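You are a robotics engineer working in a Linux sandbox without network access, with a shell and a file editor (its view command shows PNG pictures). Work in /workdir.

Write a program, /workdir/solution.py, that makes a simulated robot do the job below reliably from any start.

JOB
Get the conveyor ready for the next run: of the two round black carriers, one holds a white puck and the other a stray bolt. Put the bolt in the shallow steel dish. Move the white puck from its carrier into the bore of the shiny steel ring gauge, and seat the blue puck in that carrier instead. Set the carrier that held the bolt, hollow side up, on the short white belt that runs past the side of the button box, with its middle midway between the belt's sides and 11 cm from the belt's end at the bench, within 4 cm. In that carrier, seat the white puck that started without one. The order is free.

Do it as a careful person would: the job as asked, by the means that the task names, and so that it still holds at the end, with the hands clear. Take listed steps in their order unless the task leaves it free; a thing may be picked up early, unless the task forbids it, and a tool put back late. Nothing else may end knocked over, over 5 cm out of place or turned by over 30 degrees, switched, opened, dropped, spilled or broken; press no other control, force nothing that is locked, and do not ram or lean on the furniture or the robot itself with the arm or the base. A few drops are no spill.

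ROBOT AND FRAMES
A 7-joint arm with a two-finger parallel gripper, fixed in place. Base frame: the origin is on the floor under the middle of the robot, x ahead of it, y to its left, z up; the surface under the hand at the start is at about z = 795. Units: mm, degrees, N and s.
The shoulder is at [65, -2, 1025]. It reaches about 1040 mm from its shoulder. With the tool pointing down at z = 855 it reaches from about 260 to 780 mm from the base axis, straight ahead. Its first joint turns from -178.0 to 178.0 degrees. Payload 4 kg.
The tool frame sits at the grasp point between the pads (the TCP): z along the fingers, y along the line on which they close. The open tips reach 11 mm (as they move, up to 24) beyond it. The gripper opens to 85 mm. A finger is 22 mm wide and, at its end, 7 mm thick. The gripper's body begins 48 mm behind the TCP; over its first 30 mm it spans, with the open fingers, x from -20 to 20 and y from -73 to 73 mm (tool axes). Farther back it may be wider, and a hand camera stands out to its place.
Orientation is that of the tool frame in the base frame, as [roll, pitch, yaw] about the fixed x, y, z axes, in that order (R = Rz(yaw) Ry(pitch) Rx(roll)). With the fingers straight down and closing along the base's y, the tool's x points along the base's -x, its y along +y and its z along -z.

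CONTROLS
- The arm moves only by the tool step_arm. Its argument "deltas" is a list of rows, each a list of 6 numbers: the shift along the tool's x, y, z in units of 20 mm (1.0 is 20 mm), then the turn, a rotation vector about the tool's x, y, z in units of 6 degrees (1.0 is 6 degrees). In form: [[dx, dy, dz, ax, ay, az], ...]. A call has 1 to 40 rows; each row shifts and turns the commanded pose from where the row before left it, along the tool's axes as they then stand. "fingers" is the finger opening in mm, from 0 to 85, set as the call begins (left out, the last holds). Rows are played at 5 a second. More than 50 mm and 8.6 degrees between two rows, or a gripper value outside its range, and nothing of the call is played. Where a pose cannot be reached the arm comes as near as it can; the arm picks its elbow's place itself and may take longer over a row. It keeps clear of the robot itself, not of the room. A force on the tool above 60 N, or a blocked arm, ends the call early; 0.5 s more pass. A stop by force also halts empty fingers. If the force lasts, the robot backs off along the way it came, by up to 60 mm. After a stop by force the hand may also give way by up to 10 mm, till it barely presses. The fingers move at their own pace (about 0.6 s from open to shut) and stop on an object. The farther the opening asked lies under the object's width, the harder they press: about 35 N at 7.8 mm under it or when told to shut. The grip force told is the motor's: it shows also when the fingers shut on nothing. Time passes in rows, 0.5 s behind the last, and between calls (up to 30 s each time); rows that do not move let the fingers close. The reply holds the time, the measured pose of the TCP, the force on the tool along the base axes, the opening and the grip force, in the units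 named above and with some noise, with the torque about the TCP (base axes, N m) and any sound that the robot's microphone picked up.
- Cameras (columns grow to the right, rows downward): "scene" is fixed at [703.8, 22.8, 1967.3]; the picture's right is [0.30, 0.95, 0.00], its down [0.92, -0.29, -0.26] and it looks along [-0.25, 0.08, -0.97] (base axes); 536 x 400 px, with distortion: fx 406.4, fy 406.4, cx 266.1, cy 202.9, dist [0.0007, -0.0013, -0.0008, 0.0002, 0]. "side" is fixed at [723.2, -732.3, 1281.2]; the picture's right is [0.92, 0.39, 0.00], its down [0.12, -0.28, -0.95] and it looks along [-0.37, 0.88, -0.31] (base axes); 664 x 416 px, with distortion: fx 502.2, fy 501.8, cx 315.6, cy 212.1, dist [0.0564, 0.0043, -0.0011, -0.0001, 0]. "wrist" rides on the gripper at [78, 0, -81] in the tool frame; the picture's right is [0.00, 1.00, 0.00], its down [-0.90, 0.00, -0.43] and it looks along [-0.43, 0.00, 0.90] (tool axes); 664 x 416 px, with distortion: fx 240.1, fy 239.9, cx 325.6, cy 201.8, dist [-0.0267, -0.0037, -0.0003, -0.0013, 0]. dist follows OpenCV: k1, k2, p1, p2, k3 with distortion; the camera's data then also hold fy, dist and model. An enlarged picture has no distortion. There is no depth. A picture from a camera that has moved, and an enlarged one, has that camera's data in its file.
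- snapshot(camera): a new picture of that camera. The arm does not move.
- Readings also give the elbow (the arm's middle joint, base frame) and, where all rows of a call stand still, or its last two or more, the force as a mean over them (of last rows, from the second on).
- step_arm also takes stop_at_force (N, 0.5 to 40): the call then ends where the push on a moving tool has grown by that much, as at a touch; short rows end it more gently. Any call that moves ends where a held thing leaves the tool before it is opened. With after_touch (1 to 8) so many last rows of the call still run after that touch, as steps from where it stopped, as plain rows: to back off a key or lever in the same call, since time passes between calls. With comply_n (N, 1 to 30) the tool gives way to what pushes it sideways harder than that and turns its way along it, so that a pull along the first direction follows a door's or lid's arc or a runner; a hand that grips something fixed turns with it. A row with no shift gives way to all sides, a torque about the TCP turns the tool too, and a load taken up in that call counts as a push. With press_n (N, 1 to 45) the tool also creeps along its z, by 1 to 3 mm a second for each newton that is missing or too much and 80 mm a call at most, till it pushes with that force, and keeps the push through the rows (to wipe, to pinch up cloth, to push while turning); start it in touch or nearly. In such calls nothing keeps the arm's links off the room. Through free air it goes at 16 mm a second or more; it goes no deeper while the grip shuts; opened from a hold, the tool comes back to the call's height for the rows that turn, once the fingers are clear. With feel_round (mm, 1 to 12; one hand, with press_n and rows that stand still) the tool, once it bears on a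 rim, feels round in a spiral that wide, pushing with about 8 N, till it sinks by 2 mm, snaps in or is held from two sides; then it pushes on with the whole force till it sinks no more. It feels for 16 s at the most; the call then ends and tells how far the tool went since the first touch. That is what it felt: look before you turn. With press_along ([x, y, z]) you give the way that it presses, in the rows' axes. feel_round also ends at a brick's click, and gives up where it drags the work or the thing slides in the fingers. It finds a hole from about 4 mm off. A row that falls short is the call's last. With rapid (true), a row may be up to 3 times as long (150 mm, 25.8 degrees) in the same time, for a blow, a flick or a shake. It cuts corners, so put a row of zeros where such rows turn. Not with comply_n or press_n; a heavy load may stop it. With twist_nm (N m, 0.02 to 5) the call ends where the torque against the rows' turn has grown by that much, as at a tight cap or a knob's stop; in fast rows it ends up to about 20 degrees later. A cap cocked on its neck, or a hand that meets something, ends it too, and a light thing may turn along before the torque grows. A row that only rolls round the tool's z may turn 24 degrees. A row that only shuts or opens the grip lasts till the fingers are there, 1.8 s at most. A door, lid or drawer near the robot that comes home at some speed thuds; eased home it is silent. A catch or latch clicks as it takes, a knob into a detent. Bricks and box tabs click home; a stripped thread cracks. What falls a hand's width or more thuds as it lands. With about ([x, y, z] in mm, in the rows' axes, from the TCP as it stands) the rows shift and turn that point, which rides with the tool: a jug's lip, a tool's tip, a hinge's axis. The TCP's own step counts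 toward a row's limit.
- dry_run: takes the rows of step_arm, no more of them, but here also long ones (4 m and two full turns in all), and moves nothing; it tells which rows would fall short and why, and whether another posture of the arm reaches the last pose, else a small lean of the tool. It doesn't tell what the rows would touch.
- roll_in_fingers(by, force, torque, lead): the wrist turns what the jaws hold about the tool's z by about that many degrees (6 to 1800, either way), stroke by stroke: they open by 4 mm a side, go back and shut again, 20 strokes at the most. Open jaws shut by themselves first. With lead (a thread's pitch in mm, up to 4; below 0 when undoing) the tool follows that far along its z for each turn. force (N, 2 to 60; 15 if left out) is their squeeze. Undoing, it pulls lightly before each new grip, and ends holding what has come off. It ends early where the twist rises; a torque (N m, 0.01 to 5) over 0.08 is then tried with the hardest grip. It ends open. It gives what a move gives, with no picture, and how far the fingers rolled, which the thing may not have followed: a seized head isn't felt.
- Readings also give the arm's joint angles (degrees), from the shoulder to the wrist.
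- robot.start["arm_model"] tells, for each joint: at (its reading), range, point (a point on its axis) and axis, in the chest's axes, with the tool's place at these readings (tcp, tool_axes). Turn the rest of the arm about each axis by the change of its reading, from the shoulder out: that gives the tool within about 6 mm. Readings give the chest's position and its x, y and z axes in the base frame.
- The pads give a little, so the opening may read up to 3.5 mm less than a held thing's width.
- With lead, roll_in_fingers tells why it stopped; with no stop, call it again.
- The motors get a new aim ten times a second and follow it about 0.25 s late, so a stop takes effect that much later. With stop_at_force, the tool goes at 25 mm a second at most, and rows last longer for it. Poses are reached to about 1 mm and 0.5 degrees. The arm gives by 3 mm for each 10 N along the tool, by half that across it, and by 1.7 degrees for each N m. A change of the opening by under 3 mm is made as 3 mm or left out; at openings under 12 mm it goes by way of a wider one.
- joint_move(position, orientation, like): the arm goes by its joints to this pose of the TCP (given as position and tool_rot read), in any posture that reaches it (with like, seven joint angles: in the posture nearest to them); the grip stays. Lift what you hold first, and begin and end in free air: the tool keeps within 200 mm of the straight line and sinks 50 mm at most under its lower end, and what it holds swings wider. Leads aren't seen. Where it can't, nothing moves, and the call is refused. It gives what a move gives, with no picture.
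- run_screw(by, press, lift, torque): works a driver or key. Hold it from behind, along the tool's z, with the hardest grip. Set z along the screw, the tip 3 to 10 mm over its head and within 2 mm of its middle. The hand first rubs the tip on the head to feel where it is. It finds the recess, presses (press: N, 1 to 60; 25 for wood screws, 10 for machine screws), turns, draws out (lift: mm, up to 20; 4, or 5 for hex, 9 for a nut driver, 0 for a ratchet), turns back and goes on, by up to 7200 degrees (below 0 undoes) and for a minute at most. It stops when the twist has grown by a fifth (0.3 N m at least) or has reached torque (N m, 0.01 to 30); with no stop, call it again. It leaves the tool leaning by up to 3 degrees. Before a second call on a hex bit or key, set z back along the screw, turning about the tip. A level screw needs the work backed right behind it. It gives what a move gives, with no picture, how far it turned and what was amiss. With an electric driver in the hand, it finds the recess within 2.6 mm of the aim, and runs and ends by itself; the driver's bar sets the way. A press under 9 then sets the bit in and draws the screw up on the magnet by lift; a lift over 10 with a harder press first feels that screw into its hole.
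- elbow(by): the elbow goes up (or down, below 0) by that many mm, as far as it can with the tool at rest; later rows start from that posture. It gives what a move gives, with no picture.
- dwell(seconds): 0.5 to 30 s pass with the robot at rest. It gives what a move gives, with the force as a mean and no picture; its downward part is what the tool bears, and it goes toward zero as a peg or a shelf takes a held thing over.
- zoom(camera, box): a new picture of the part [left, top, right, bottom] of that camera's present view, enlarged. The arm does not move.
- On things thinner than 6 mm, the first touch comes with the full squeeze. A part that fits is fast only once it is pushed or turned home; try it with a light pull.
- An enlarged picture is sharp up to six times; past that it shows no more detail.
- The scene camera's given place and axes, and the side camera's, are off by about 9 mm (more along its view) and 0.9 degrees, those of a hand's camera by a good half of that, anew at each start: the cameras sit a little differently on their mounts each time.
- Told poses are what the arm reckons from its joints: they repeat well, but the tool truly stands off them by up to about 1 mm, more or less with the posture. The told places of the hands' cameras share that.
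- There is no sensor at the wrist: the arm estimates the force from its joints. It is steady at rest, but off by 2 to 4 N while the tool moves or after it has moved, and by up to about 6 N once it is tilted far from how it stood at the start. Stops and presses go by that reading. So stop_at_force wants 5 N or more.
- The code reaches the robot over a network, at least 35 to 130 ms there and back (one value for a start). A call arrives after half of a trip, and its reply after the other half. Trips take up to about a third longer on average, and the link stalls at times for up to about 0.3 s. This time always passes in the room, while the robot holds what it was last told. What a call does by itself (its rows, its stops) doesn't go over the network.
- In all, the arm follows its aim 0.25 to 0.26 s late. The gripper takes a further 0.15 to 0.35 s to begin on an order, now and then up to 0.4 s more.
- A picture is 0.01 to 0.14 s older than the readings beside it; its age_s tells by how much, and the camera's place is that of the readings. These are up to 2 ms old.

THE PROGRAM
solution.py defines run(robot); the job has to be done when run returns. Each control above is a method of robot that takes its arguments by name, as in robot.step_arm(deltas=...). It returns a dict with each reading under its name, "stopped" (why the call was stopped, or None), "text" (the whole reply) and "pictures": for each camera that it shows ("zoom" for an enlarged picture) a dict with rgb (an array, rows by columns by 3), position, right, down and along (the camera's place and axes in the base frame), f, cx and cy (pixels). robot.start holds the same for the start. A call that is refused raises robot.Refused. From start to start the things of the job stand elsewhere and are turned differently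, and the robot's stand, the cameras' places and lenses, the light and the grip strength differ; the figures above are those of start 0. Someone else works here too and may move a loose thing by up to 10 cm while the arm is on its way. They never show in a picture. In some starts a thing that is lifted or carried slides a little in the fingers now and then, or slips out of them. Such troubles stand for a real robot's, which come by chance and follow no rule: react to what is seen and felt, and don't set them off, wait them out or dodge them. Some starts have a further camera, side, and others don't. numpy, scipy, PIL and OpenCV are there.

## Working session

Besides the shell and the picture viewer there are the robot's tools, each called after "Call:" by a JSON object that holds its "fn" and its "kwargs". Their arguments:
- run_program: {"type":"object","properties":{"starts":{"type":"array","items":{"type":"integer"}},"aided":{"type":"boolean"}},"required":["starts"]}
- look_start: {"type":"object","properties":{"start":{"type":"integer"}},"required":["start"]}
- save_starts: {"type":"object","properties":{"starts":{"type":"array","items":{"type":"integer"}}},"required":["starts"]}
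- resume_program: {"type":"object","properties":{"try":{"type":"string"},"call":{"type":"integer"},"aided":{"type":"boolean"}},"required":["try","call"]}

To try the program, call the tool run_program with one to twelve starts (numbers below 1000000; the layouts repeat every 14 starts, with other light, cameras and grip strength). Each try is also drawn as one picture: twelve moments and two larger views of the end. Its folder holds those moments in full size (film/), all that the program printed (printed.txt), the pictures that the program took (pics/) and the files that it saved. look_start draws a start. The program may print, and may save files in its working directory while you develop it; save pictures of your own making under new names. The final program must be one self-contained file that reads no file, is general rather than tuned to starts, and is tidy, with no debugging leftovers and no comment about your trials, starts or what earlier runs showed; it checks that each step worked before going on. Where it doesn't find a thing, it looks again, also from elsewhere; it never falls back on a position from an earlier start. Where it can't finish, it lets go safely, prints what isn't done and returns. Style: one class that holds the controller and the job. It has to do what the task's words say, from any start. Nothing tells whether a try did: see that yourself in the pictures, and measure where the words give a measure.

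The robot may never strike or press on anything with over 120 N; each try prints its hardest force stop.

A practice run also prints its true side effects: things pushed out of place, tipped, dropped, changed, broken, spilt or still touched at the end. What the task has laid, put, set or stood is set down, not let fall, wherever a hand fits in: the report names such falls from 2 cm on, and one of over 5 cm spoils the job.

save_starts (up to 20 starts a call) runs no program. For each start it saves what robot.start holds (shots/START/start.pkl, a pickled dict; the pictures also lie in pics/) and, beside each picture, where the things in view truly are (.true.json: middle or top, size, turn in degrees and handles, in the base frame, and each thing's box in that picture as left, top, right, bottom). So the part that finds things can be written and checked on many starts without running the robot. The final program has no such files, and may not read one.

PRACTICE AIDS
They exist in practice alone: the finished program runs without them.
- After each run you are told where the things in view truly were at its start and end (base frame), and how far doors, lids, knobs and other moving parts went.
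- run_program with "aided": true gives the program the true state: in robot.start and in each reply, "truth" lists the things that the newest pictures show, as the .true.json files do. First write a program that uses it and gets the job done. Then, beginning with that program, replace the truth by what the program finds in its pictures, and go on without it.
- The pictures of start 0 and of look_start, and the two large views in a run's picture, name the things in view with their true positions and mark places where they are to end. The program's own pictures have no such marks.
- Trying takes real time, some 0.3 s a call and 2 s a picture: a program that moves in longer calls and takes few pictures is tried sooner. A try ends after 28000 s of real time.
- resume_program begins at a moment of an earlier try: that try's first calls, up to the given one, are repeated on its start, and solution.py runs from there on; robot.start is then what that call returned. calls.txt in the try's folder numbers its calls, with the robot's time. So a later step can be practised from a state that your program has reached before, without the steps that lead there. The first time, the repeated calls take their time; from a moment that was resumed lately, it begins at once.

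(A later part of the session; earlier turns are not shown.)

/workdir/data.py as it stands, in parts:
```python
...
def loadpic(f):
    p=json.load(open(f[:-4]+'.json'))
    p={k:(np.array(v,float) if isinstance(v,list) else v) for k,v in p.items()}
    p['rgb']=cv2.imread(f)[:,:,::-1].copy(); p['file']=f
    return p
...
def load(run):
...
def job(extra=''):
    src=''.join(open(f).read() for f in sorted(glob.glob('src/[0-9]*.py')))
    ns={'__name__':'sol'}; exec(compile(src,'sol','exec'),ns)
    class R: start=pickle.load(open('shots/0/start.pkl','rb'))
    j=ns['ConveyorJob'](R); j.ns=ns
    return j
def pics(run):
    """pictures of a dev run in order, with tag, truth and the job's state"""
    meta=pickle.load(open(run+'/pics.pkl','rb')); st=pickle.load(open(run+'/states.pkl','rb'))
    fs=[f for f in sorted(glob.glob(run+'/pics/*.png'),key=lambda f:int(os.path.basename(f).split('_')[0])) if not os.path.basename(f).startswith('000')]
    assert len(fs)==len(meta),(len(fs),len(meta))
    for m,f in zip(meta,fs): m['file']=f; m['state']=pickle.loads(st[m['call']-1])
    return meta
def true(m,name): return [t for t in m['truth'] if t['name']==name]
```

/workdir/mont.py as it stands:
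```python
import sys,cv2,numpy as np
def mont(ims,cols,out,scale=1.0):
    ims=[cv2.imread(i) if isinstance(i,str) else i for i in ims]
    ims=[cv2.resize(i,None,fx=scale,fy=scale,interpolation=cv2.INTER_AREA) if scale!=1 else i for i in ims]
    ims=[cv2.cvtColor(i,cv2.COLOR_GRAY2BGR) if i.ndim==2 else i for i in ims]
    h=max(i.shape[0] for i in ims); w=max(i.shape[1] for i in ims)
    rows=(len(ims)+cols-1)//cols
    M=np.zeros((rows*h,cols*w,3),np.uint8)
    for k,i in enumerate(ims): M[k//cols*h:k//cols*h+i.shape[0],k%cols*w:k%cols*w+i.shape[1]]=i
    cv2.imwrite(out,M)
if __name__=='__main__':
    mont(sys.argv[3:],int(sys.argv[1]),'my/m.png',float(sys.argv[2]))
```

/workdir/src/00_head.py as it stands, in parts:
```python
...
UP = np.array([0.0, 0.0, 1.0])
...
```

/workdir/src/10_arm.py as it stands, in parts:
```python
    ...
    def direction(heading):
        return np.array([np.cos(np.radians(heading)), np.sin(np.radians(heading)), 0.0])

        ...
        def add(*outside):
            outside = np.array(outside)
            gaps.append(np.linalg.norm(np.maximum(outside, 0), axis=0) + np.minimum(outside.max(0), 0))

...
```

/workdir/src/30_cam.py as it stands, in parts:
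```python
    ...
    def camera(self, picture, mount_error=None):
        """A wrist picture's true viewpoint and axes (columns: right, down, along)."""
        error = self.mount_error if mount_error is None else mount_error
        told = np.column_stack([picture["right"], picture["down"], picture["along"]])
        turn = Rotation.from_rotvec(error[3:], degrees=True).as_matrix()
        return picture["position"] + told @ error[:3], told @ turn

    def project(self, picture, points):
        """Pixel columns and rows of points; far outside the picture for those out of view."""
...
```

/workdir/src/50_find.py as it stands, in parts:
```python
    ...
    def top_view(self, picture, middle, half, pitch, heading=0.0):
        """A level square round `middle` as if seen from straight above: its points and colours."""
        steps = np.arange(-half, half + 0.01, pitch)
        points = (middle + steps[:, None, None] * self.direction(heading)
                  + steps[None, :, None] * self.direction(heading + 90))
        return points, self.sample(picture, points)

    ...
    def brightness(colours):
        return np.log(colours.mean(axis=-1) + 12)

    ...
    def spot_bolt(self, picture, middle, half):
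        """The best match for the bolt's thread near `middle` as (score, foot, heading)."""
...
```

```bash
cd /workdir && python3 pic.py runs/013_start1 2 1 17 20 21 19; cat pic.py data.py; grep spot_bolt runs/013_start0/dev.log runs/013_start20/dev.log
```

```text
import sys; from data import *
P=pics('runs/'+sys.argv[1]); mont([P[int(i)]['file'] for i in sys.argv[4:]],int(sys.argv[2]),'my/m.png',float(sys.argv[3]))
import json,glob,pickle,os,numpy as np,cv2
from mont import mont
def loadpic(f):
    p=json.load(open(f[:-4]+'.json'))
    p={k:(np.array(v,float) if isinstance(v,list) else v) for k,v in p.items()}
    p['rgb']=cv2.imread(f)[:,:,::-1].copy(); p['file']=f
    return p
RUNS=sorted(glob.glob('runs/005_*')+glob.glob('runs/006_*'))
def load(run):
    tags=json.load(open(run+'/tags.json'))
    fs=[f for f in sorted(glob.glob(run+'/pics/*.png')) if not os.path.basename(f).startswith('000')]
    assert len(fs)==len(tags)
    out=[]
    for t,f in zip(tags,fs):
        p=loadpic(f); p['tag']=t[0]; p['reading']={'position':t[1],'tool_rot':t[2],'joint angles':t[3]}; out.append(p)
    T=json.load(open(run+'/truth.json'))
    tr=lambda n:[np.array(t.get('centre',t.get('top'))) for t in T if t['name']==n]
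    return out,tr
def job(extra=''):
    src=''.join(open(f).read() for f in sorted(glob.glob('src/[0-9]*.py')))
    ns={'__name__':'sol'}; exec(compile(src,'sol','exec'),ns)
    class R: start=pickle.load(open('shots/0/start.pkl','rb'))
    j=ns['ConveyorJob'](R); j.ns=ns
    return j
def pics(run):
    """pictures of a dev run in order, with tag, truth and the job's state"""
    meta=pickle.load(open(run+'/pics.pkl','rb')); st=pickle.load(open(run+'/states.pkl','rb'))
    fs=[f for f in sorted(glob.glob(run+'/pics/*.png'),key=lambda f:int(os.path.basename(f).split('_')[0])) if not os.path.basename(f).startswith('000')]
    assert len(fs)==len(meta),(len(fs),len(meta))
    for m,f in zip(meta,fs): m['file']=f; m['state']=pickle.loads(st[m['call']-1])
    return meta
def true(m,name): return [t for t in m['truth'] if t['name']==name]
runs/013_start0/dev.log:    spot_bolt ([384.    40.   802.62], 35) -> (0.87, [384.    33.   802.62], 92)
runs/013_start0/dev.log:  spot_bolt ([476.99 520.45 797.92], 45) -> (0.93, [477.99 520.45 797.92], 50)
runs/013_start0/dev.log:  spot_bolt ([476.76 520.62 797.83], 45) -> (0.93, [477.76 520.62 797.83], 50)
runs/013_start20/dev.log:    spot_bolt ([546.   136.   802.19], 35) -> (0.84, [547.   128.   802.19], 92)
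runs/013_start20/dev.log:  spot_bolt ([537.06 514.38 798.49], 45) -> (0.76, [539.06 516.38 798.49], 60)
runs/013_start20/dev.log:  spot_bolt ([536.21 513.75 798.11], 45) -> (0.76, [541.21 520.75 798.11], 60)Traceback (most recent call last):
  File "/workdir/pic.py", line 2, in <module>
    P=pics('runs/'+sys.argv[1]); mont([P[int(i)]['file'] for i in sys.argv[4:]],int(sys.argv[2]),'my/m.png',float(sys.argv[3]))
  File "/workdir/data.py", line 27, in pics
    meta=pickle.load(open(run+'/pics.pkl','rb')); st=pickle.load(open(run+'/states.pkl','rb'))
                     ~~~~^^^^^^^^^^^^^^^^^^^^^^
FileNotFoundError: [Errno 2] No such file or directory: 'runs/runs/013_start1/pics.pkl'
```

View /workdir/my/m.png

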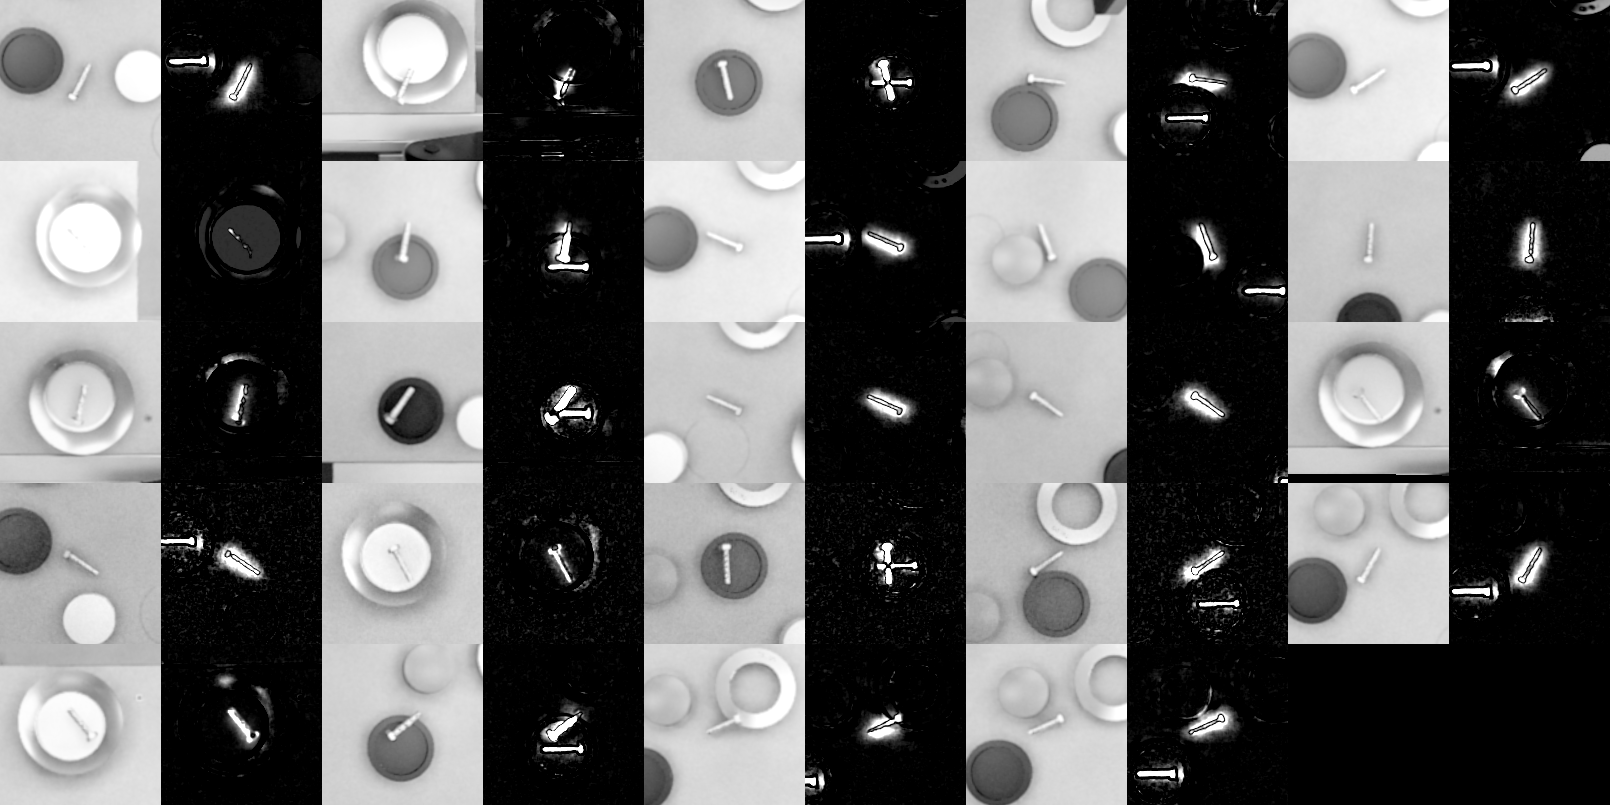

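```bash
cd /workdir && python3 pic.py 013_start1 2 1 17 20 21 19
```

```text
(no output)
```

View /workdir/my/m.png

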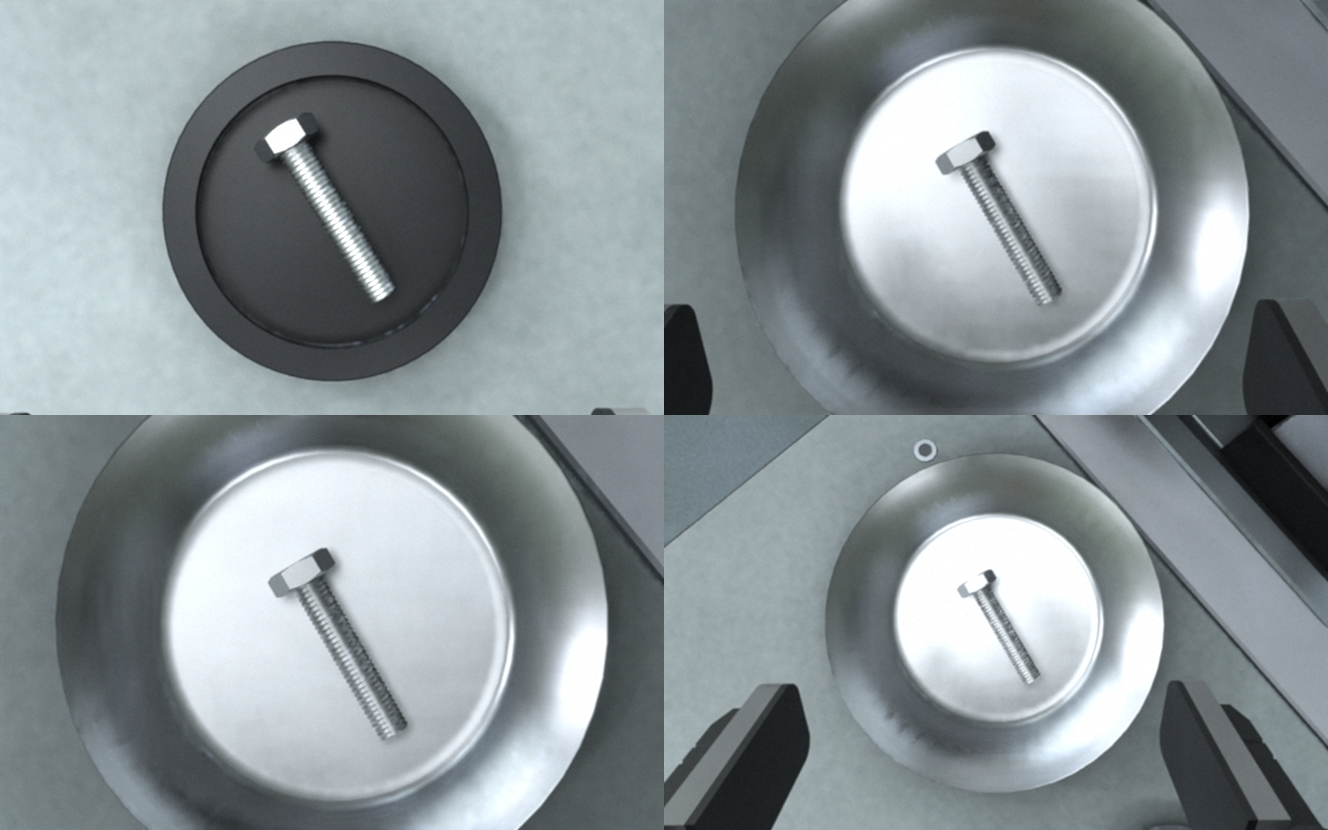

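```bash
cd /workdir && cat t_bolt4.py; ls runs; ls runs/011_*/ | head -30; nproc; python3 - <<'E'
from data import *
P=pics('runs/013_start1'); print(len(P)); print(P[20]['truth'][0]); print({k:v for k,v in loadpic(P[20]['file']).items() if k!='rgb'})
E
```

```text
from data import *
import time
j=job(); UP=np.array([0,0,1.]); out=[]
for run in sorted(glob.glob('runs/011_*')):
    P=pics(run); seen=set()
    for m in P:
        if m['tag']=='close':
            T=true(m,'bolt')[0]; c=np.array(T['centre'])
            if tuple(c) in seen: continue
            seen.add(tuple(c)); vars(j).update(m['state']); t=time.time()
            s,at,h=j.spot_bolt(loadpic(m['file']),c-8*UP+[5,-7,0],40)
            d=at-c; a=j.direction(T['yaw'])
            out.append('%.2f a%+.0f x%+.1f h%+.0f'%(s,d@a,d[1]*a[0]-d[0]*a[1],(h-T['yaw']+90)%180-90))
    print(run,' | '.join(out),'%.2fs'%(time.time()-t)); out=[]
# negatives: all zooms of full runs, at the place the picture looks at
for run in ['runs/009_start0','runs/009_start1','runs/009_start2','runs/010_start3']:
    j.mount_error=np.zeros(6)
    for f in sorted(glob.glob(run+'/pics/*zoom.png'))[8:]:
        p=loadpic(f); o,ax=j.camera(p); ray=ax@[(332-p['cx'])/p['f'],(207-p['cy'])/p['f'],1]
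        z=953 if o[0]>600 else 803
        mid=o+ray*(z-o[2])/ray[2]
        out.append('%.2f'%j.spot_bolt(p,mid-8*UP,80)[0])
    print(run,' '.join(out)); out=[]
002_start0
003_start0
004_start1
004_start3
004_start4
004_start7
005_start4
006_start1
006_start11
006_start14
006_start20
006_start7
006_start9
007_start0
008_start0
009_start0
009_start1
009_start2
009_start3
010_start0
010_start1
010_start3
011_start0
011_start12
011_start20
011_start5
011_start8
012_start0
013_start0
013_start1
013_start20
runs/011_start0/:
calls.txt
dev.log
film
film.png
pics
pics.pkl
printed.txt
solution.py
states.pkl

runs/011_start12/:
calls.txt
dev.log
film
film.png
pics
pics.pkl
printed.txt
solution.py
states.pkl

runs/011_start20/:
calls.txt
dev.log
film
film.png
pics
pics.pkl
printed.txt
2
1333
{'name': 'bolt', 'centre': [491.0, 524.0, 808.0], 'size': [58.0, 20.0, 17.0], 'yaw': -101.0, 'tilt': 0, 'foot_top_z': [799.0, 816.0]}
{'position': array([ 491.5,  528.6, 1036.3]), 'right': array([ 0.767 , -0.6417,  0.001 ]), 'down': array([-0.6398, -0.7648, -0.0761]), 'along': array([ 0.0495,  0.0577, -0.9971]), 'f': 696.8, 'cx': 349.5, 'cy': 145.1, 'age_s': 0.035, 'file': 'runs/013_start1/pics/071_zoom.png'}
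```

```bash
cd /workdir && cat > mk_bolt_set.py <<'E'
from data import *
j=job(); UP=np.array([0,0,1.]); S=[]
for run in sorted(glob.glob('runs/0*')):
    if not os.path.exists(run+'/pics.pkl'): continue
    try: P=pics(run)
    except Exception as e: print(run,e); continue
    seen=set(); n=0
    for m in P:
        if not m['file'].endswith('zoom.png') or not m.get('truth'): continue
        p=loadpic(m['file']); j.mount_error=m['state']['mount_error']
        key=tuple(np.round(np.r_[p['position']/8,p['f']/50,p['cx']/60,p['cy']/60]))
        B=true(m,'bolt'); c=np.array(B[0]['centre']) if B else None
        if c is not None: key+=tuple(c)
        if key in seen: continue
        seen.add(key)
        o,ax=j.camera(p); ray=ax@[(332-p['cx'])/p['f'],(207-p['cy'])/p['f'],1]
        z=953 if o[0]>660 and o[2]>1050 and abs(o[1]-250)<200 else 803
        mid=o+ray*(z-o[2])/ray[2]
        inview=False
        if c is not None:
            a=j.direction(B[0]['yaw']); u,v=j.project(p,np.array([c+29*a,c-29*a]))
            inview=bool((u>0).all() and (u<664).all() and (v>0).all() and (v<415).all())
        held=m['state'].get('held')
        if held and held['shape']=='bolt': continue
        S.append(dict(file=m['file'],err=j.mount_error,c=c,yaw=B[0]['yaw'] if B else None,inview=inview,mid=mid,res=p['f']/(o[2]-z),height=o[2]-z)); n+=1
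    print(run,n)
pickle.dump(S,open('my/boltset.pkl','wb')); print(len(S),sum(s['inview'] for s in S))
E
python3 mk_bolt_set.py
python3 - <<'E'
import sys; sys.path.insert(0,'/workdir')
import os; os.chdir('/workdir')
from data import *
from scipy import ndimage
j=job(); S=[s for s in pickle.load(open('my/boltset.pkl','rb')) if s['inview']]
for s in S[::6]:
    p=loadpic(s['file']); j.mount_error=s['err']
    pts,col=j.top_view(p,s['c']+[0,0,3],22,0.1,s['yaw'])
    f=np.nan_to_num(j.brightness(col))[:,190:250]
    f=f-ndimage.gaussian_filter1d(f,15,axis=0)
    sp=np.abs(np.fft.rfft(f*np.hanning(len(f))[:,None],4096,axis=0)).mean(1); fr=np.fft.rfftfreq(4096,0.1)
    k=np.argmax(sp*(fr>0.3)); print(s['file'],'res %.1f h %d period %.3f amp %.3f'%(s['res'],s['height'],1/fr[k],sp[k]/110))
E
```

```text
runs/011_start0 14
runs/011_start12 14
runs/011_start20 13
runs/011_start5 13
runs/011_start8 13
runs/013_start0 43
runs/013_start1 132
runs/013_start20 41
283 118
runs/011_start0/pics/013_zoom.png res 2.7 h 335 period 1.500 amp 0.116
runs/011_start0/pics/027_zoom.png res 2.6 h 183 period 1.495 amp 0.137
runs/011_start0/pics/150_zoom.png res 3.1 h 190 period 1.546 amp 0.109
runs/011_start12/pics/022_zoom.png res 2.4 h 206 period 1.495 amp 0.061
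runs/011_start12/pics/107_zoom.png res 2.9 h 201 period 1.506 amp 0.065
runs/011_start20/pics/020_zoom.png res 2.7 h 209 period 1.495 amp 0.101
runs/011_start20/pics/064_zoom.png res 3.2 h 191 period 1.463 amp 0.033
runs/011_start5/pics/015_zoom.png res 2.7 h 203 period 1.495 amp 0.163
runs/011_start5/pics/033_zoom.png res 3.0 h 196 period 1.468 amp 0.159
runs/011_start8/pics/013_zoom.png res 2.7 h 335 period 1.506 amp 0.133
runs/011_start8/pics/027_zoom.png res 2.5 h 181 period 1.495 amp 0.126
runs/011_start8/pics/152_zoom.png res 3.2 h 185 period 1.546 amp 0.148
runs/013_start0/pics/025_zoom.png res 2.3 h 208 period 1.484 amp 0.123
runs/013_start1/pics/013_zoom.png res 2.7 h 335 period 1.517 amp 0.019
runs/013_start1/pics/027_zoom.png res 2.5 h 179 period 1.500 amp 0.089
runs/013_start1/pics/100_zoom.png res 2.0 h 200 period 1.506 amp 0.013
runs/013_start1/pics/171_zoom.png res 2.0 h 225 period 3.330 amp 0.022
runs/013_start1/pics/627_zoom.png res 3.1 h 225 period 1.500 amp 0.061
runs/013_start20/pics/019_zoom.png res 2.7 h 209 period 1.495 amp 0.097
runs/013_start20/pics/049_zoom.png res 3.4 h 218 period 1.489 amp 0.134
```

```bash
cd /workdir && cat > t_bolt5.py <<'E'
from data import *
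from scipy import ndimage, fft
import time,sys
j=job(); UP=np.array([0,0,1.])
def maps(self,picture,middle,half,SA=3.0,SX=1.3,C=3,FL=0.002):
    points, colours = self.top_view(picture, middle + 8 * UP, half + 34, 1 / 3)
    field = self.brightness(colours)
    ribs = np.nan_to_num(field - ndimage.gaussian_filter(field, 2.0))
    spectrum = fft.fft2(ribs)
    waves = fft.fftfreq(len(ribs), 1 / 3)
    x, y = np.mgrid[-34:35, -34:35]
    out=[]
    for heading in range(0, 180, 3):
        a = self.direction(heading)
        if heading % 9 == 0:
            b=self.direction(heading+3)
            along = np.add.outer(waves * b[0], waves * b[1]) - 1 / 1.5
            across = np.add.outer(-waves * b[1], waves * b[0])
            gain = np.exp(-2 * np.pi ** 2 * ((SA * along) ** 2 + (SX * across) ** 2)).astype(np.float32)
            m = np.abs(fft.ifft2(spectrum * gain))[::3, ::3]
            noise = np.median(m[ribs[::3,::3]!=0]) if ribs.any() else 0
            thread = (m**2 / (m**2 + (C * noise + FL)**2)).astype(np.float32)
        along, across = np.abs(x * a[0] + y * a[1]), np.abs(y * a[0] - x * a[1])
        bar, beside = ((along <= 24) * np.clip(hw + 0.5 - np.abs(across - off), 0, 1) for off, hw in ((0, 4), (9, 2)))
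        out.append(cv2.filter2D(thread, -1, bar / bar.sum() - beside / beside.sum())[34:-34, 34:-34])
    return np.array(out), points[::3, ::3][34:-34,34:-34]
if __name__=='__main__':
  S=pickle.load(open('my/boltset.pkl','rb')); R=[]
  kw=eval(sys.argv[1]) if len(sys.argv)>1 else {}
  t=time.time()
  for s in S:
    p=loadpic(s['file']); j.mount_error=s['err']
    mid=s['c']+[4,-6,0] if s['inview'] else s['mid']
    sc,pts=maps(j,p,mid-8*UP,60,**kw)
    best=sc.max(0)
    near=np.linalg.norm((pts-s['c'])[...,:2],axis=-1)<60 if s['c'] is not None else np.zeros(best.shape,bool)
    neg=best[~near].max() if (~near).any() else 0
    r=dict(s,neg=neg)
    if s['inview']:
        h,a,b=np.unravel_index(np.argmax(sc*near),sc.shape); d=pts[a,b]-s['c']; ax=j.direction(s['yaw'])
        r.update(pos=sc[h,a,b],da=d@ax,dx=d[1]*ax[0]-d[0]*ax[1],dh=(3*h-s['yaw']+90)%180-90, old=j.spot_bolt(p,mid-8*UP,30)[0])
    R.append(r)
  print('time each',(time.time()-t)/len(S))
  P=sorted([r for r in R if r['inview']],key=lambda r:r['pos'])
  for r in P[:28]: print(r['file'][5:],'res %.1f h %d pos %.2f old %.2f da %.0f dx %.1f dh %.0f'%(r['res'],r['height'],r['pos'],r['old'],r['da'],r['dx'],r['dh']))
  print('pos pct',np.percentile([r['pos'] for r in P],[25,50,75]),'dx',np.std([r['dx'] for r in P[15:]]),'dh',np.std([r['dh'] for r in P[15:]]))
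  for r in sorted(R,key=lambda r:-r['neg'])[:10]: print('neg',r['file'][5:],'%.2f'%r['neg'])
E
python3 t_bolt5.py
```

```text
time each 0.5271783094102839
013_start1/pics/100_zoom.png res 2.0 h 200 pos 0.65 old 0.11 da 1 dx 1.2 dh -1
011_start12/pics/107_zoom.png res 2.9 h 201 pos 0.70 old 0.52 da 6 dx -3.1 dh -4
013_start1/pics/133_zoom.png res 2.0 h 200 pos 0.73 old 0.19 da 4 dx 0.8 dh -1
013_start1/pics/1089_zoom.png res 2.0 h 200 pos 0.74 old 0.16 da 7 dx 0.4 dh -1
011_start5/pics/020_zoom.png res 2.7 h 173 pos 0.75 old 0.69 da 4 dx -1.0 dh 0
013_start1/pics/964_zoom.png res 2.0 h 226 pos 0.75 old 0.12 da 6 dx 1.1 dh -1
013_start1/pics/070_zoom.png res 2.0 h 226 pos 0.76 old 0.20 da 7 dx 0.4 dh -1
011_start20/pics/117_zoom.png res 3.1 h 198 pos 0.77 old 0.71 da 7 dx 0.5 dh -1
013_start1/pics/171_zoom.png res 2.0 h 225 pos 0.77 old 0.20 da 5 dx 1.0 dh -1
013_start1/pics/626_zoom.png res 2.0 h 225 pos 0.77 old 0.21 da 7 dx 0.4 dh -1
011_start5/pics/013_zoom.png res 2.7 h 335 pos 0.77 old 0.72 da 2 dx -2.0 dh -3
011_start8/pics/129_zoom.png res 3.1 h 192 pos 0.78 old 0.87 da -8 dx -0.0 dh -2
011_start5/pics/017_zoom.png res 2.7 h 203 pos 0.78 old 0.68 da 4 dx -2.0 dh 0
011_start5/pics/107_zoom.png res 3.1 h 193 pos 0.78 old 0.59 da 6 dx 1.9 dh 2
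011_start5/pics/033_zoom.png res 3.0 h 196 pos 0.80 old 0.71 da 6 dx 1.0 dh 0
011_start0/pics/086_zoom.png res 2.8 h 208 pos 0.81 old 0.73 da 4 dx -1.0 dh -2
011_start20/pics/163_zoom.png res 3.2 h 190 pos 0.81 old 0.84 da 9 dx -2.8 dh -4
011_start5/pics/026_zoom.png res 2.4 h 202 pos 0.82 old 0.72 da 6 dx -0.0 dh -3
011_start8/pics/106_zoom.png res 3.0 h 198 pos 0.82 old 0.69 da 9 dx -0.8 dh -4
013_start1/pics/015_zoom.png res 2.7 h 199 pos 0.83 old 0.72 da 4 dx 6.0 dh 3
011_start5/pics/015_zoom.png res 2.7 h 203 pos 0.83 old 0.75 da 4 dx -2.0 dh 0
013_start1/pics/017_zoom.png res 2.7 h 198 pos 0.83 old 0.68 da 3 dx 6.0 dh 0
011_start20/pics/020_zoom.png res 2.7 h 209 pos 0.84 old 0.73 da 3 dx 1.0 dh 3
011_start20/pics/029_zoom.png res 2.4 h 207 pos 0.84 old 0.77 da 6 dx 1.0 dh 0
013_start20/pics/019_zoom.png res 2.7 h 209 pos 0.85 old 0.73 da 2 dx 1.0 dh 0
013_start1/pics/019_zoom.png res 2.6 h 168 pos 0.85 old 0.68 da 4 dx 6.0 dh 3
013_start20/pics/074_zoom.png res 2.0 h 235 pos 0.85 old 0.44 da 3 dx 2.1 dh 1
011_start20/pics/025_zoom.png res 2.4 h 209 pos 0.85 old 0.75 da 6 dx -3.0 dh 0
pos pct [0.86034815 0.88986176 0.91564281] dx 2.278535244282021 dh 2.3538434004598114
neg 013_start0/pics/213_zoom.png 0.65
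neg 013_start0/pics/163_zoom.png 0.65
neg 013_start0/pics/214_zoom.png 0.62
neg 013_start0/pics/164_zoom.png 0.61
neg 013_start1/pics/512_zoom.png 0.61
neg 013_start0/pics/152_zoom.png 0.60
neg 013_start20/pics/162_zoom.png 0.58
neg 013_start1/pics/126_zoom.png 0.56
neg 013_start1/pics/159_zoom.png 0.55
neg 013_start1/pics/091_zoom.png 0.55
```

```bash
cd /workdir && cat > t_bolt6.py <<'E'
from t_bolt5 import *
S=pickle.load(open('my/boltset.pkl','rb')); ims=[]
for key in ['013_start0/pics/213','013_start0/pics/152','013_start1/pics/512','013_start20/pics/162','013_start1/pics/126','013_start1/pics/159']:
    s=[s for s in S if key+'_' in s['file']][0]; p=loadpic(s['file']); j.mount_error=s['err']
    sc,pts=maps(j,p,s['mid']-8*UP,60); h,a,b=np.unravel_index(np.argmax(sc),sc.shape)
    im=p['rgb'][:,:,::-1].copy()
    for k in (-29,29):
        u,v=j.project(p,pts[a,b]+k*j.direction(3*h)); cv2.circle(im,(int(u),int(v)),5,(0,0,255),2)
    ims.append(im)
cv2.imwrite('my/m.png',np.vstack([np.hstack(ims[:3]),np.hstack(ims[3:])]))
E
python3 t_bolt6.py
```

```text
(no output)
```

View /workdir/my/m.png

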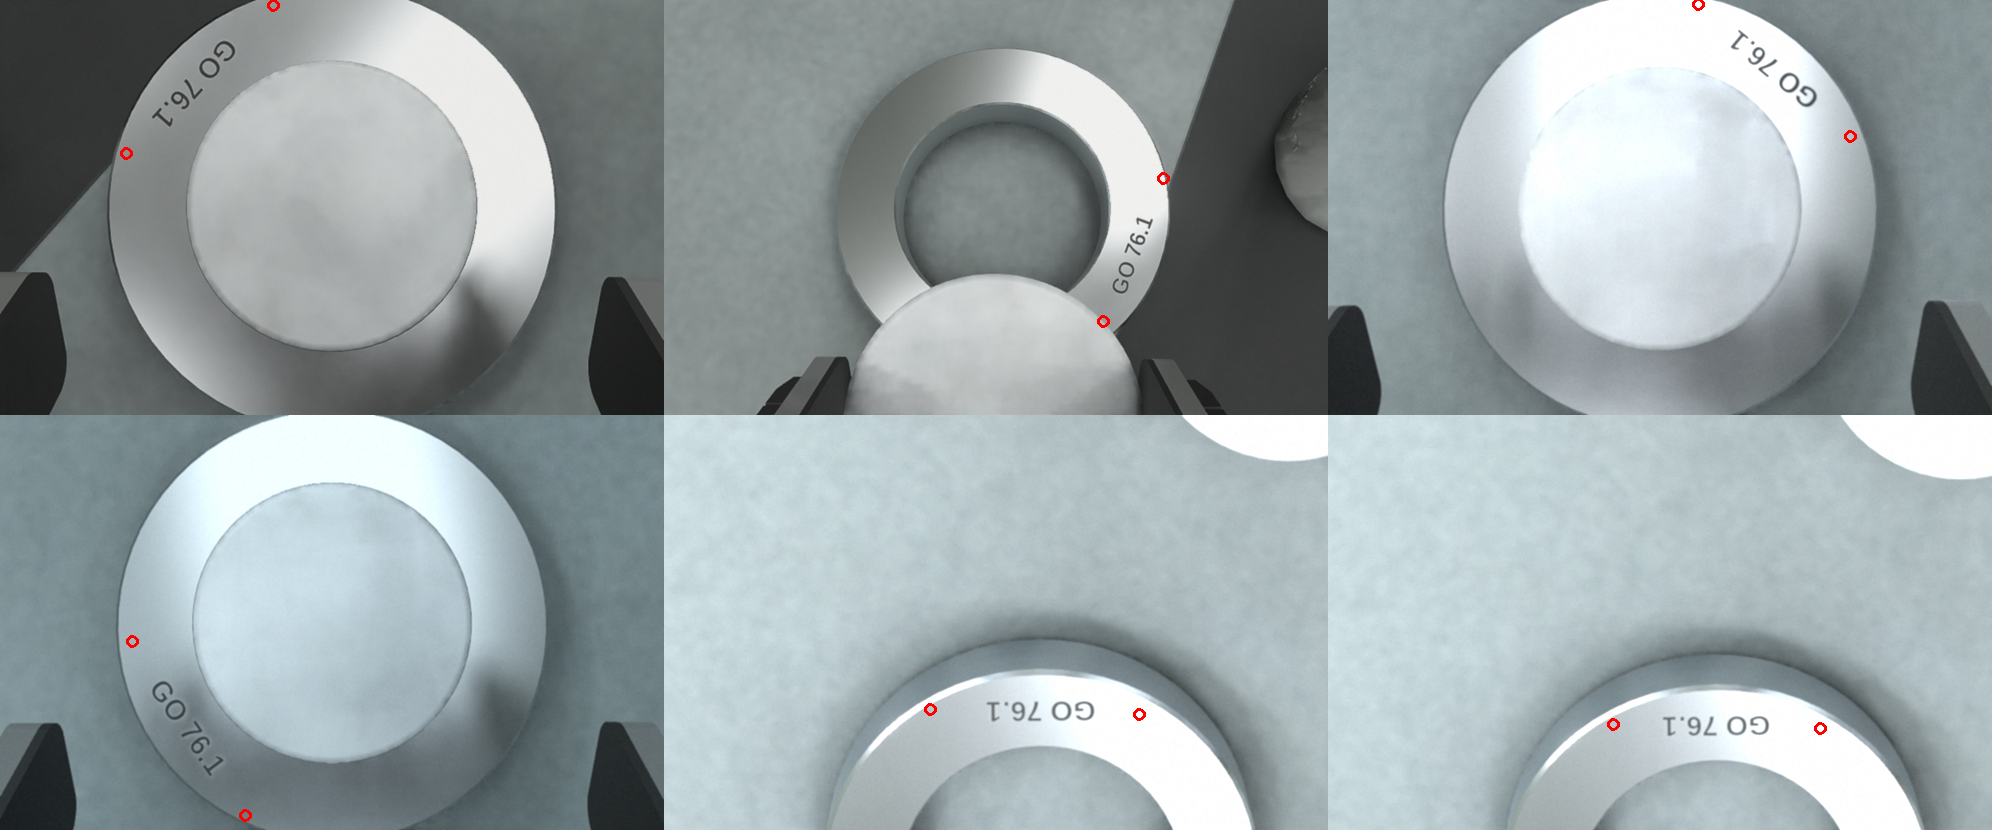

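```bash
cd /workdir && python3 - <<'E'
s=open('t_bolt5.py').read()
s=s.replace("FL=0.002):","FL=0.002,K=1.0,F2=0.47):")
s=s.replace("""            along = np.add.outer(waves * b[0], waves * b[1]) - 1 / 1.5
            across = np.add.outer(-waves * b[1], waves * b[0])
            gain = np.exp(-2 * np.pi ** 2 * ((SA * along) ** 2 + (SX * across) ** 2)).astype(np.float32)
            m = np.abs(fft.ifft2(spectrum * gain))[::3, ::3]
""","""            along = np.add.outer(waves * b[0], waves * b[1])
            across = np.add.outer(-waves * b[1], waves * b[0])
            m, m2 = (np.abs(fft.ifft2(spectrum * np.exp(-2 * np.pi ** 2 * ((SA * (along-f)) ** 2 + (SX * across) ** 2))))[::3, ::3] for f in (1/1.5,F2))
            m2 = ndimage.gaussian_filter(m2**2,1.5)
""").replace("(m**2 + (C","(m**2 + K*m2 + (C").replace("waves = fft.fftfreq(len(ribs), 1 / 3)","waves = fft.fftfreq(len(ribs), 1 / 3).astype(np.float32)").replace("b=self.direction(heading+3)","b=self.direction(heading+3).astype(np.float32)")
s=s.replace("P[:28]","P[:12]").replace("for r in P[15:]]","for r in P if r['err'].any() and int(r['file'].split('/')[-1].split('_')[0])>26]").replace(", old=j.spot_bolt(p,mid-8*UP,30)[0]",", old=0")
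open('t_bolt5.py','w').write(s)
E
(python3 t_bolt5.py "dict(K=1)" > my/a.txt &  python3 t_bolt5.py "dict(K=2,FL=0.001)" > my/b.txt; wait); cat my/a.txt my/b.txt
```

```text
time each 0.6363714162536729
013_start1/pics/100_zoom.png res 2.0 h 200 pos 0.43 old 0.00 da 5 dx 1.0 dh -1
013_start1/pics/133_zoom.png res 2.0 h 200 pos 0.50 old 0.00 da 6 dx 0.2 dh -1
013_start1/pics/1089_zoom.png res 2.0 h 200 pos 0.50 old 0.00 da 7 dx 0.4 dh -1
013_start1/pics/070_zoom.png res 2.0 h 226 pos 0.52 old 0.00 da 7 dx 0.4 dh 2
013_start1/pics/626_zoom.png res 2.0 h 225 pos 0.57 old 0.00 da 7 dx -0.6 dh -1
013_start1/pics/171_zoom.png res 2.0 h 225 pos 0.59 old 0.00 da 7 dx 0.4 dh -1
013_start1/pics/964_zoom.png res 2.0 h 226 pos 0.61 old 0.00 da 8 dx 0.5 dh -1
011_start8/pics/129_zoom.png res 3.1 h 192 pos 0.63 old 0.00 da -10 dx -0.2 dh -2
013_start1/pics/172_zoom.png res 3.1 h 225 pos 0.72 old 0.00 da 8 dx -0.4 dh -1
011_start20/pics/163_zoom.png res 3.2 h 190 pos 0.73 old 0.00 da 7 dx -1.6 dh -7
013_start20/pics/074_zoom.png res 2.0 h 235 pos 0.73 old 0.00 da 5 dx 1.7 dh 1
013_start1/pics/627_zoom.png res 3.1 h 225 pos 0.73 old 0.00 da 8 dx -0.4 dh -1
pos pct [0.78745821 0.83703732 0.87155002] dx 1.2782127412984725 dh 2.8085792287116664
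neg 013_start0/pics/126_zoom.png 0.26
neg 013_start1/pics/145_zoom.png 0.26
neg 013_start1/pics/210_zoom.png 0.26
neg 013_start1/pics/112_zoom.png 0.25
neg 013_start0/pics/128_zoom.png 0.25
neg 013_start0/pics/131_zoom.png 0.25
neg 013_start1/pics/077_zoom.png 0.25
neg 013_start1/pics/337_zoom.png 0.25
neg 013_start1/pics/369_zoom.png 0.24
neg 013_start1/pics/1104_zoom.png 0.24
time each 0.63636790989987
013_start1/pics/100_zoom.png res 2.0 h 200 pos 0.37 old 0.00 da 6 dx 0.2 dh -1
013_start1/pics/1089_zoom.png res 2.0 h 200 pos 0.43 old 0.00 da 8 dx -0.4 dh -1
013_start1/pics/133_zoom.png res 2.0 h 200 pos 0.44 old 0.00 da 7 dx -0.6 dh -1
013_start1/pics/070_zoom.png res 2.0 h 226 pos 0.45 old 0.00 da 7 dx 0.4 dh 2
013_start1/pics/626_zoom.png res 2.0 h 225 pos 0.51 old 0.00 da 7 dx -0.6 dh -1
013_start1/pics/171_zoom.png res 2.0 h 225 pos 0.52 old 0.00 da 6 dx 0.2 dh -1
011_start8/pics/129_zoom.png res 3.1 h 192 pos 0.57 old 0.00 da -10 dx -0.2 dh -2
013_start1/pics/964_zoom.png res 2.0 h 226 pos 0.57 old 0.00 da 8 dx 0.5 dh -1
013_start1/pics/101_zoom.png res 3.4 h 200 pos 0.65 old 0.00 da 6 dx 0.2 dh -1
013_start1/pics/627_zoom.png res 3.1 h 225 pos 0.66 old 0.00 da 8 dx -0.4 dh -1
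013_start1/pics/237_zoom.png res 3.1 h 226 pos 0.67 old 0.00 da 6 dx 0.2 dh -1
013_start1/pics/172_zoom.png res 3.1 h 225 pos 0.67 old 0.00 da 8 dx -0.4 dh -1
pos pct [0.73614897 0.78912628 0.82937922] dx 1.3394176159282252 dh 2.7613053251615316
neg 013_start0/pics/128_zoom.png 0.28
neg 013_start0/pics/209_zoom.png 0.28
neg 013_start1/pics/085_zoom.png 0.27
neg 013_start0/pics/131_zoom.png 0.26
neg 013_start20/pics/131_zoom.png 0.23
neg 013_start0/pics/126_zoom.png 0.23
neg 013_start1/pics/145_zoom.png 0.23
neg 013_start1/pics/210_zoom.png 0.23
neg 011_start20/pics/034_zoom.png 0.23
neg 013_start1/pics/112_zoom.png 0.22
```

```bash
cd /workdir; cat resume.py; sed -n 86,96p runs/013_start0/calls.txt | cut -c1-300; grep -n "Refused" runs/013_start1/dev.log runs/013_start20/dev.log runs/01[01]*/dev.log | head; sed -n 224,240p runs/013_start0/dev.log | cut -c1-200
```

```text
"""usage: resume.py RUN CALL snippet.py  -> solution.py that restores the job's state after CALL and runs the snippet (def test(job, robot))"""
import sys,glob,pickle,base64
run,call,snip=sys.argv[1],int(sys.argv[2]),sys.argv[3]
st=pickle.load(open(f'runs/{run}/states.pkl','rb'))[call]
src=''.join(open(f).read() for f in sorted(glob.glob('src/[0-9]*.py')))+open('src/dev_tail.py').read()
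src+=f'''
import base64
_ST={base64.b64encode(st)!r}
{open(snip).read()}
def run(robot):
    job=_N['job']=ConveyorJob.__new__(ConveyorJob); vars(job).update(_pickle.loads(base64.b64decode(_ST)))
    job.robot=_Robot(robot); job.reading=robot.start; _N['calls']={call}
    if 'position' not in robot.start: job.reading=job.robot.dwell(seconds=0.5)
    try: test(job,job.robot)
    finally: _pickle.dump(_STATES, open('states.pkl', 'wb'))
'''
open('solution.py','w').write(src)
86 159.5 s step_arm
87 160.7 s step_arm
88 162.0 s step_arm
89 163.3 s step_arm
90 164.6 s step_arm
91 166.0 s step_arm
92 172.9 s joint_move
93 173.9 s step_arm
94 175.9 s step_arm
95 177.7 s step_arm
96 177.8 s zoom
        #92 joint_move  t 172.9 [536.1, 99.1, 884.9] [-179.6, -29.9, 9.9] F [-0.7, 0.2, -0.7] w 76.0 34.5  
              in hand [-4.89 -0.84  8.62] tilt 0
        #93 step_arm  t 173.9 [535.3, 98.9, 851.6] [-179.6, -29.9, 9.9] F [-0.8, 0.1, -1.1] w 76.0 34.6  
              in hand [-5.38 -1.07  9.14] tilt 0
        #94 step_arm  t 175.9 [535.8, 98.5, 1002.2] [-179.5, -29.9, 9.8] F [-0.6, -0.5, 0.1] w 76.0 34.3  
              in hand [-5.55 -1.54  8.59] tilt 0
        #95 step_arm  t 177.7 [677.9, 99.0, 1001.9] [-179.9, -30.1, 10.0] F [-0.8, 0.2, 0.2] w 76.0 34.3  
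              in hand [-4.73 -0.95  8.7 ] tilt 0
        #96 zoom -> pic[25]
           truth bolt:480,527,808/0 dish:475,522,799/ puck:746,314,963/0 puck:295,-134,804/0 carrier:745,112,951/0 puck:677,100,992/0 carrier:746,314,952/0
        fit_outline ({shape=carrier at=[745.74 110.55 943.59] up=[0. 0. 1.] support=1.00}, 10.00, 0.70) -> {shape=carrier at=[745.77 110.35 943.36] up=[0. 0. 1.] support=0.77}
        = 10
      > measure_load () call 96
        #97 zoom -> pic[26]
           truth bolt:480,527,808/0 dish:475,522,799/ puck:746,314,963/0 puck:295,-134,804/0 carrier:745,112,951/0 puck:677,100,991/0 carrier:746,314,952/0
        fit_outline ({shape=puck at=[677.72  98.42 981.64] up=[-0.  0.  1.]}, 10.00) -> {shape=puck at=[678.16  97.93 981.  ] up=[-0.  0.  1.] support=0.83}
        held {shape=puck at=[-10.43   1.13  18.12] up=[ 0.5  -0.   -0.87]}
```

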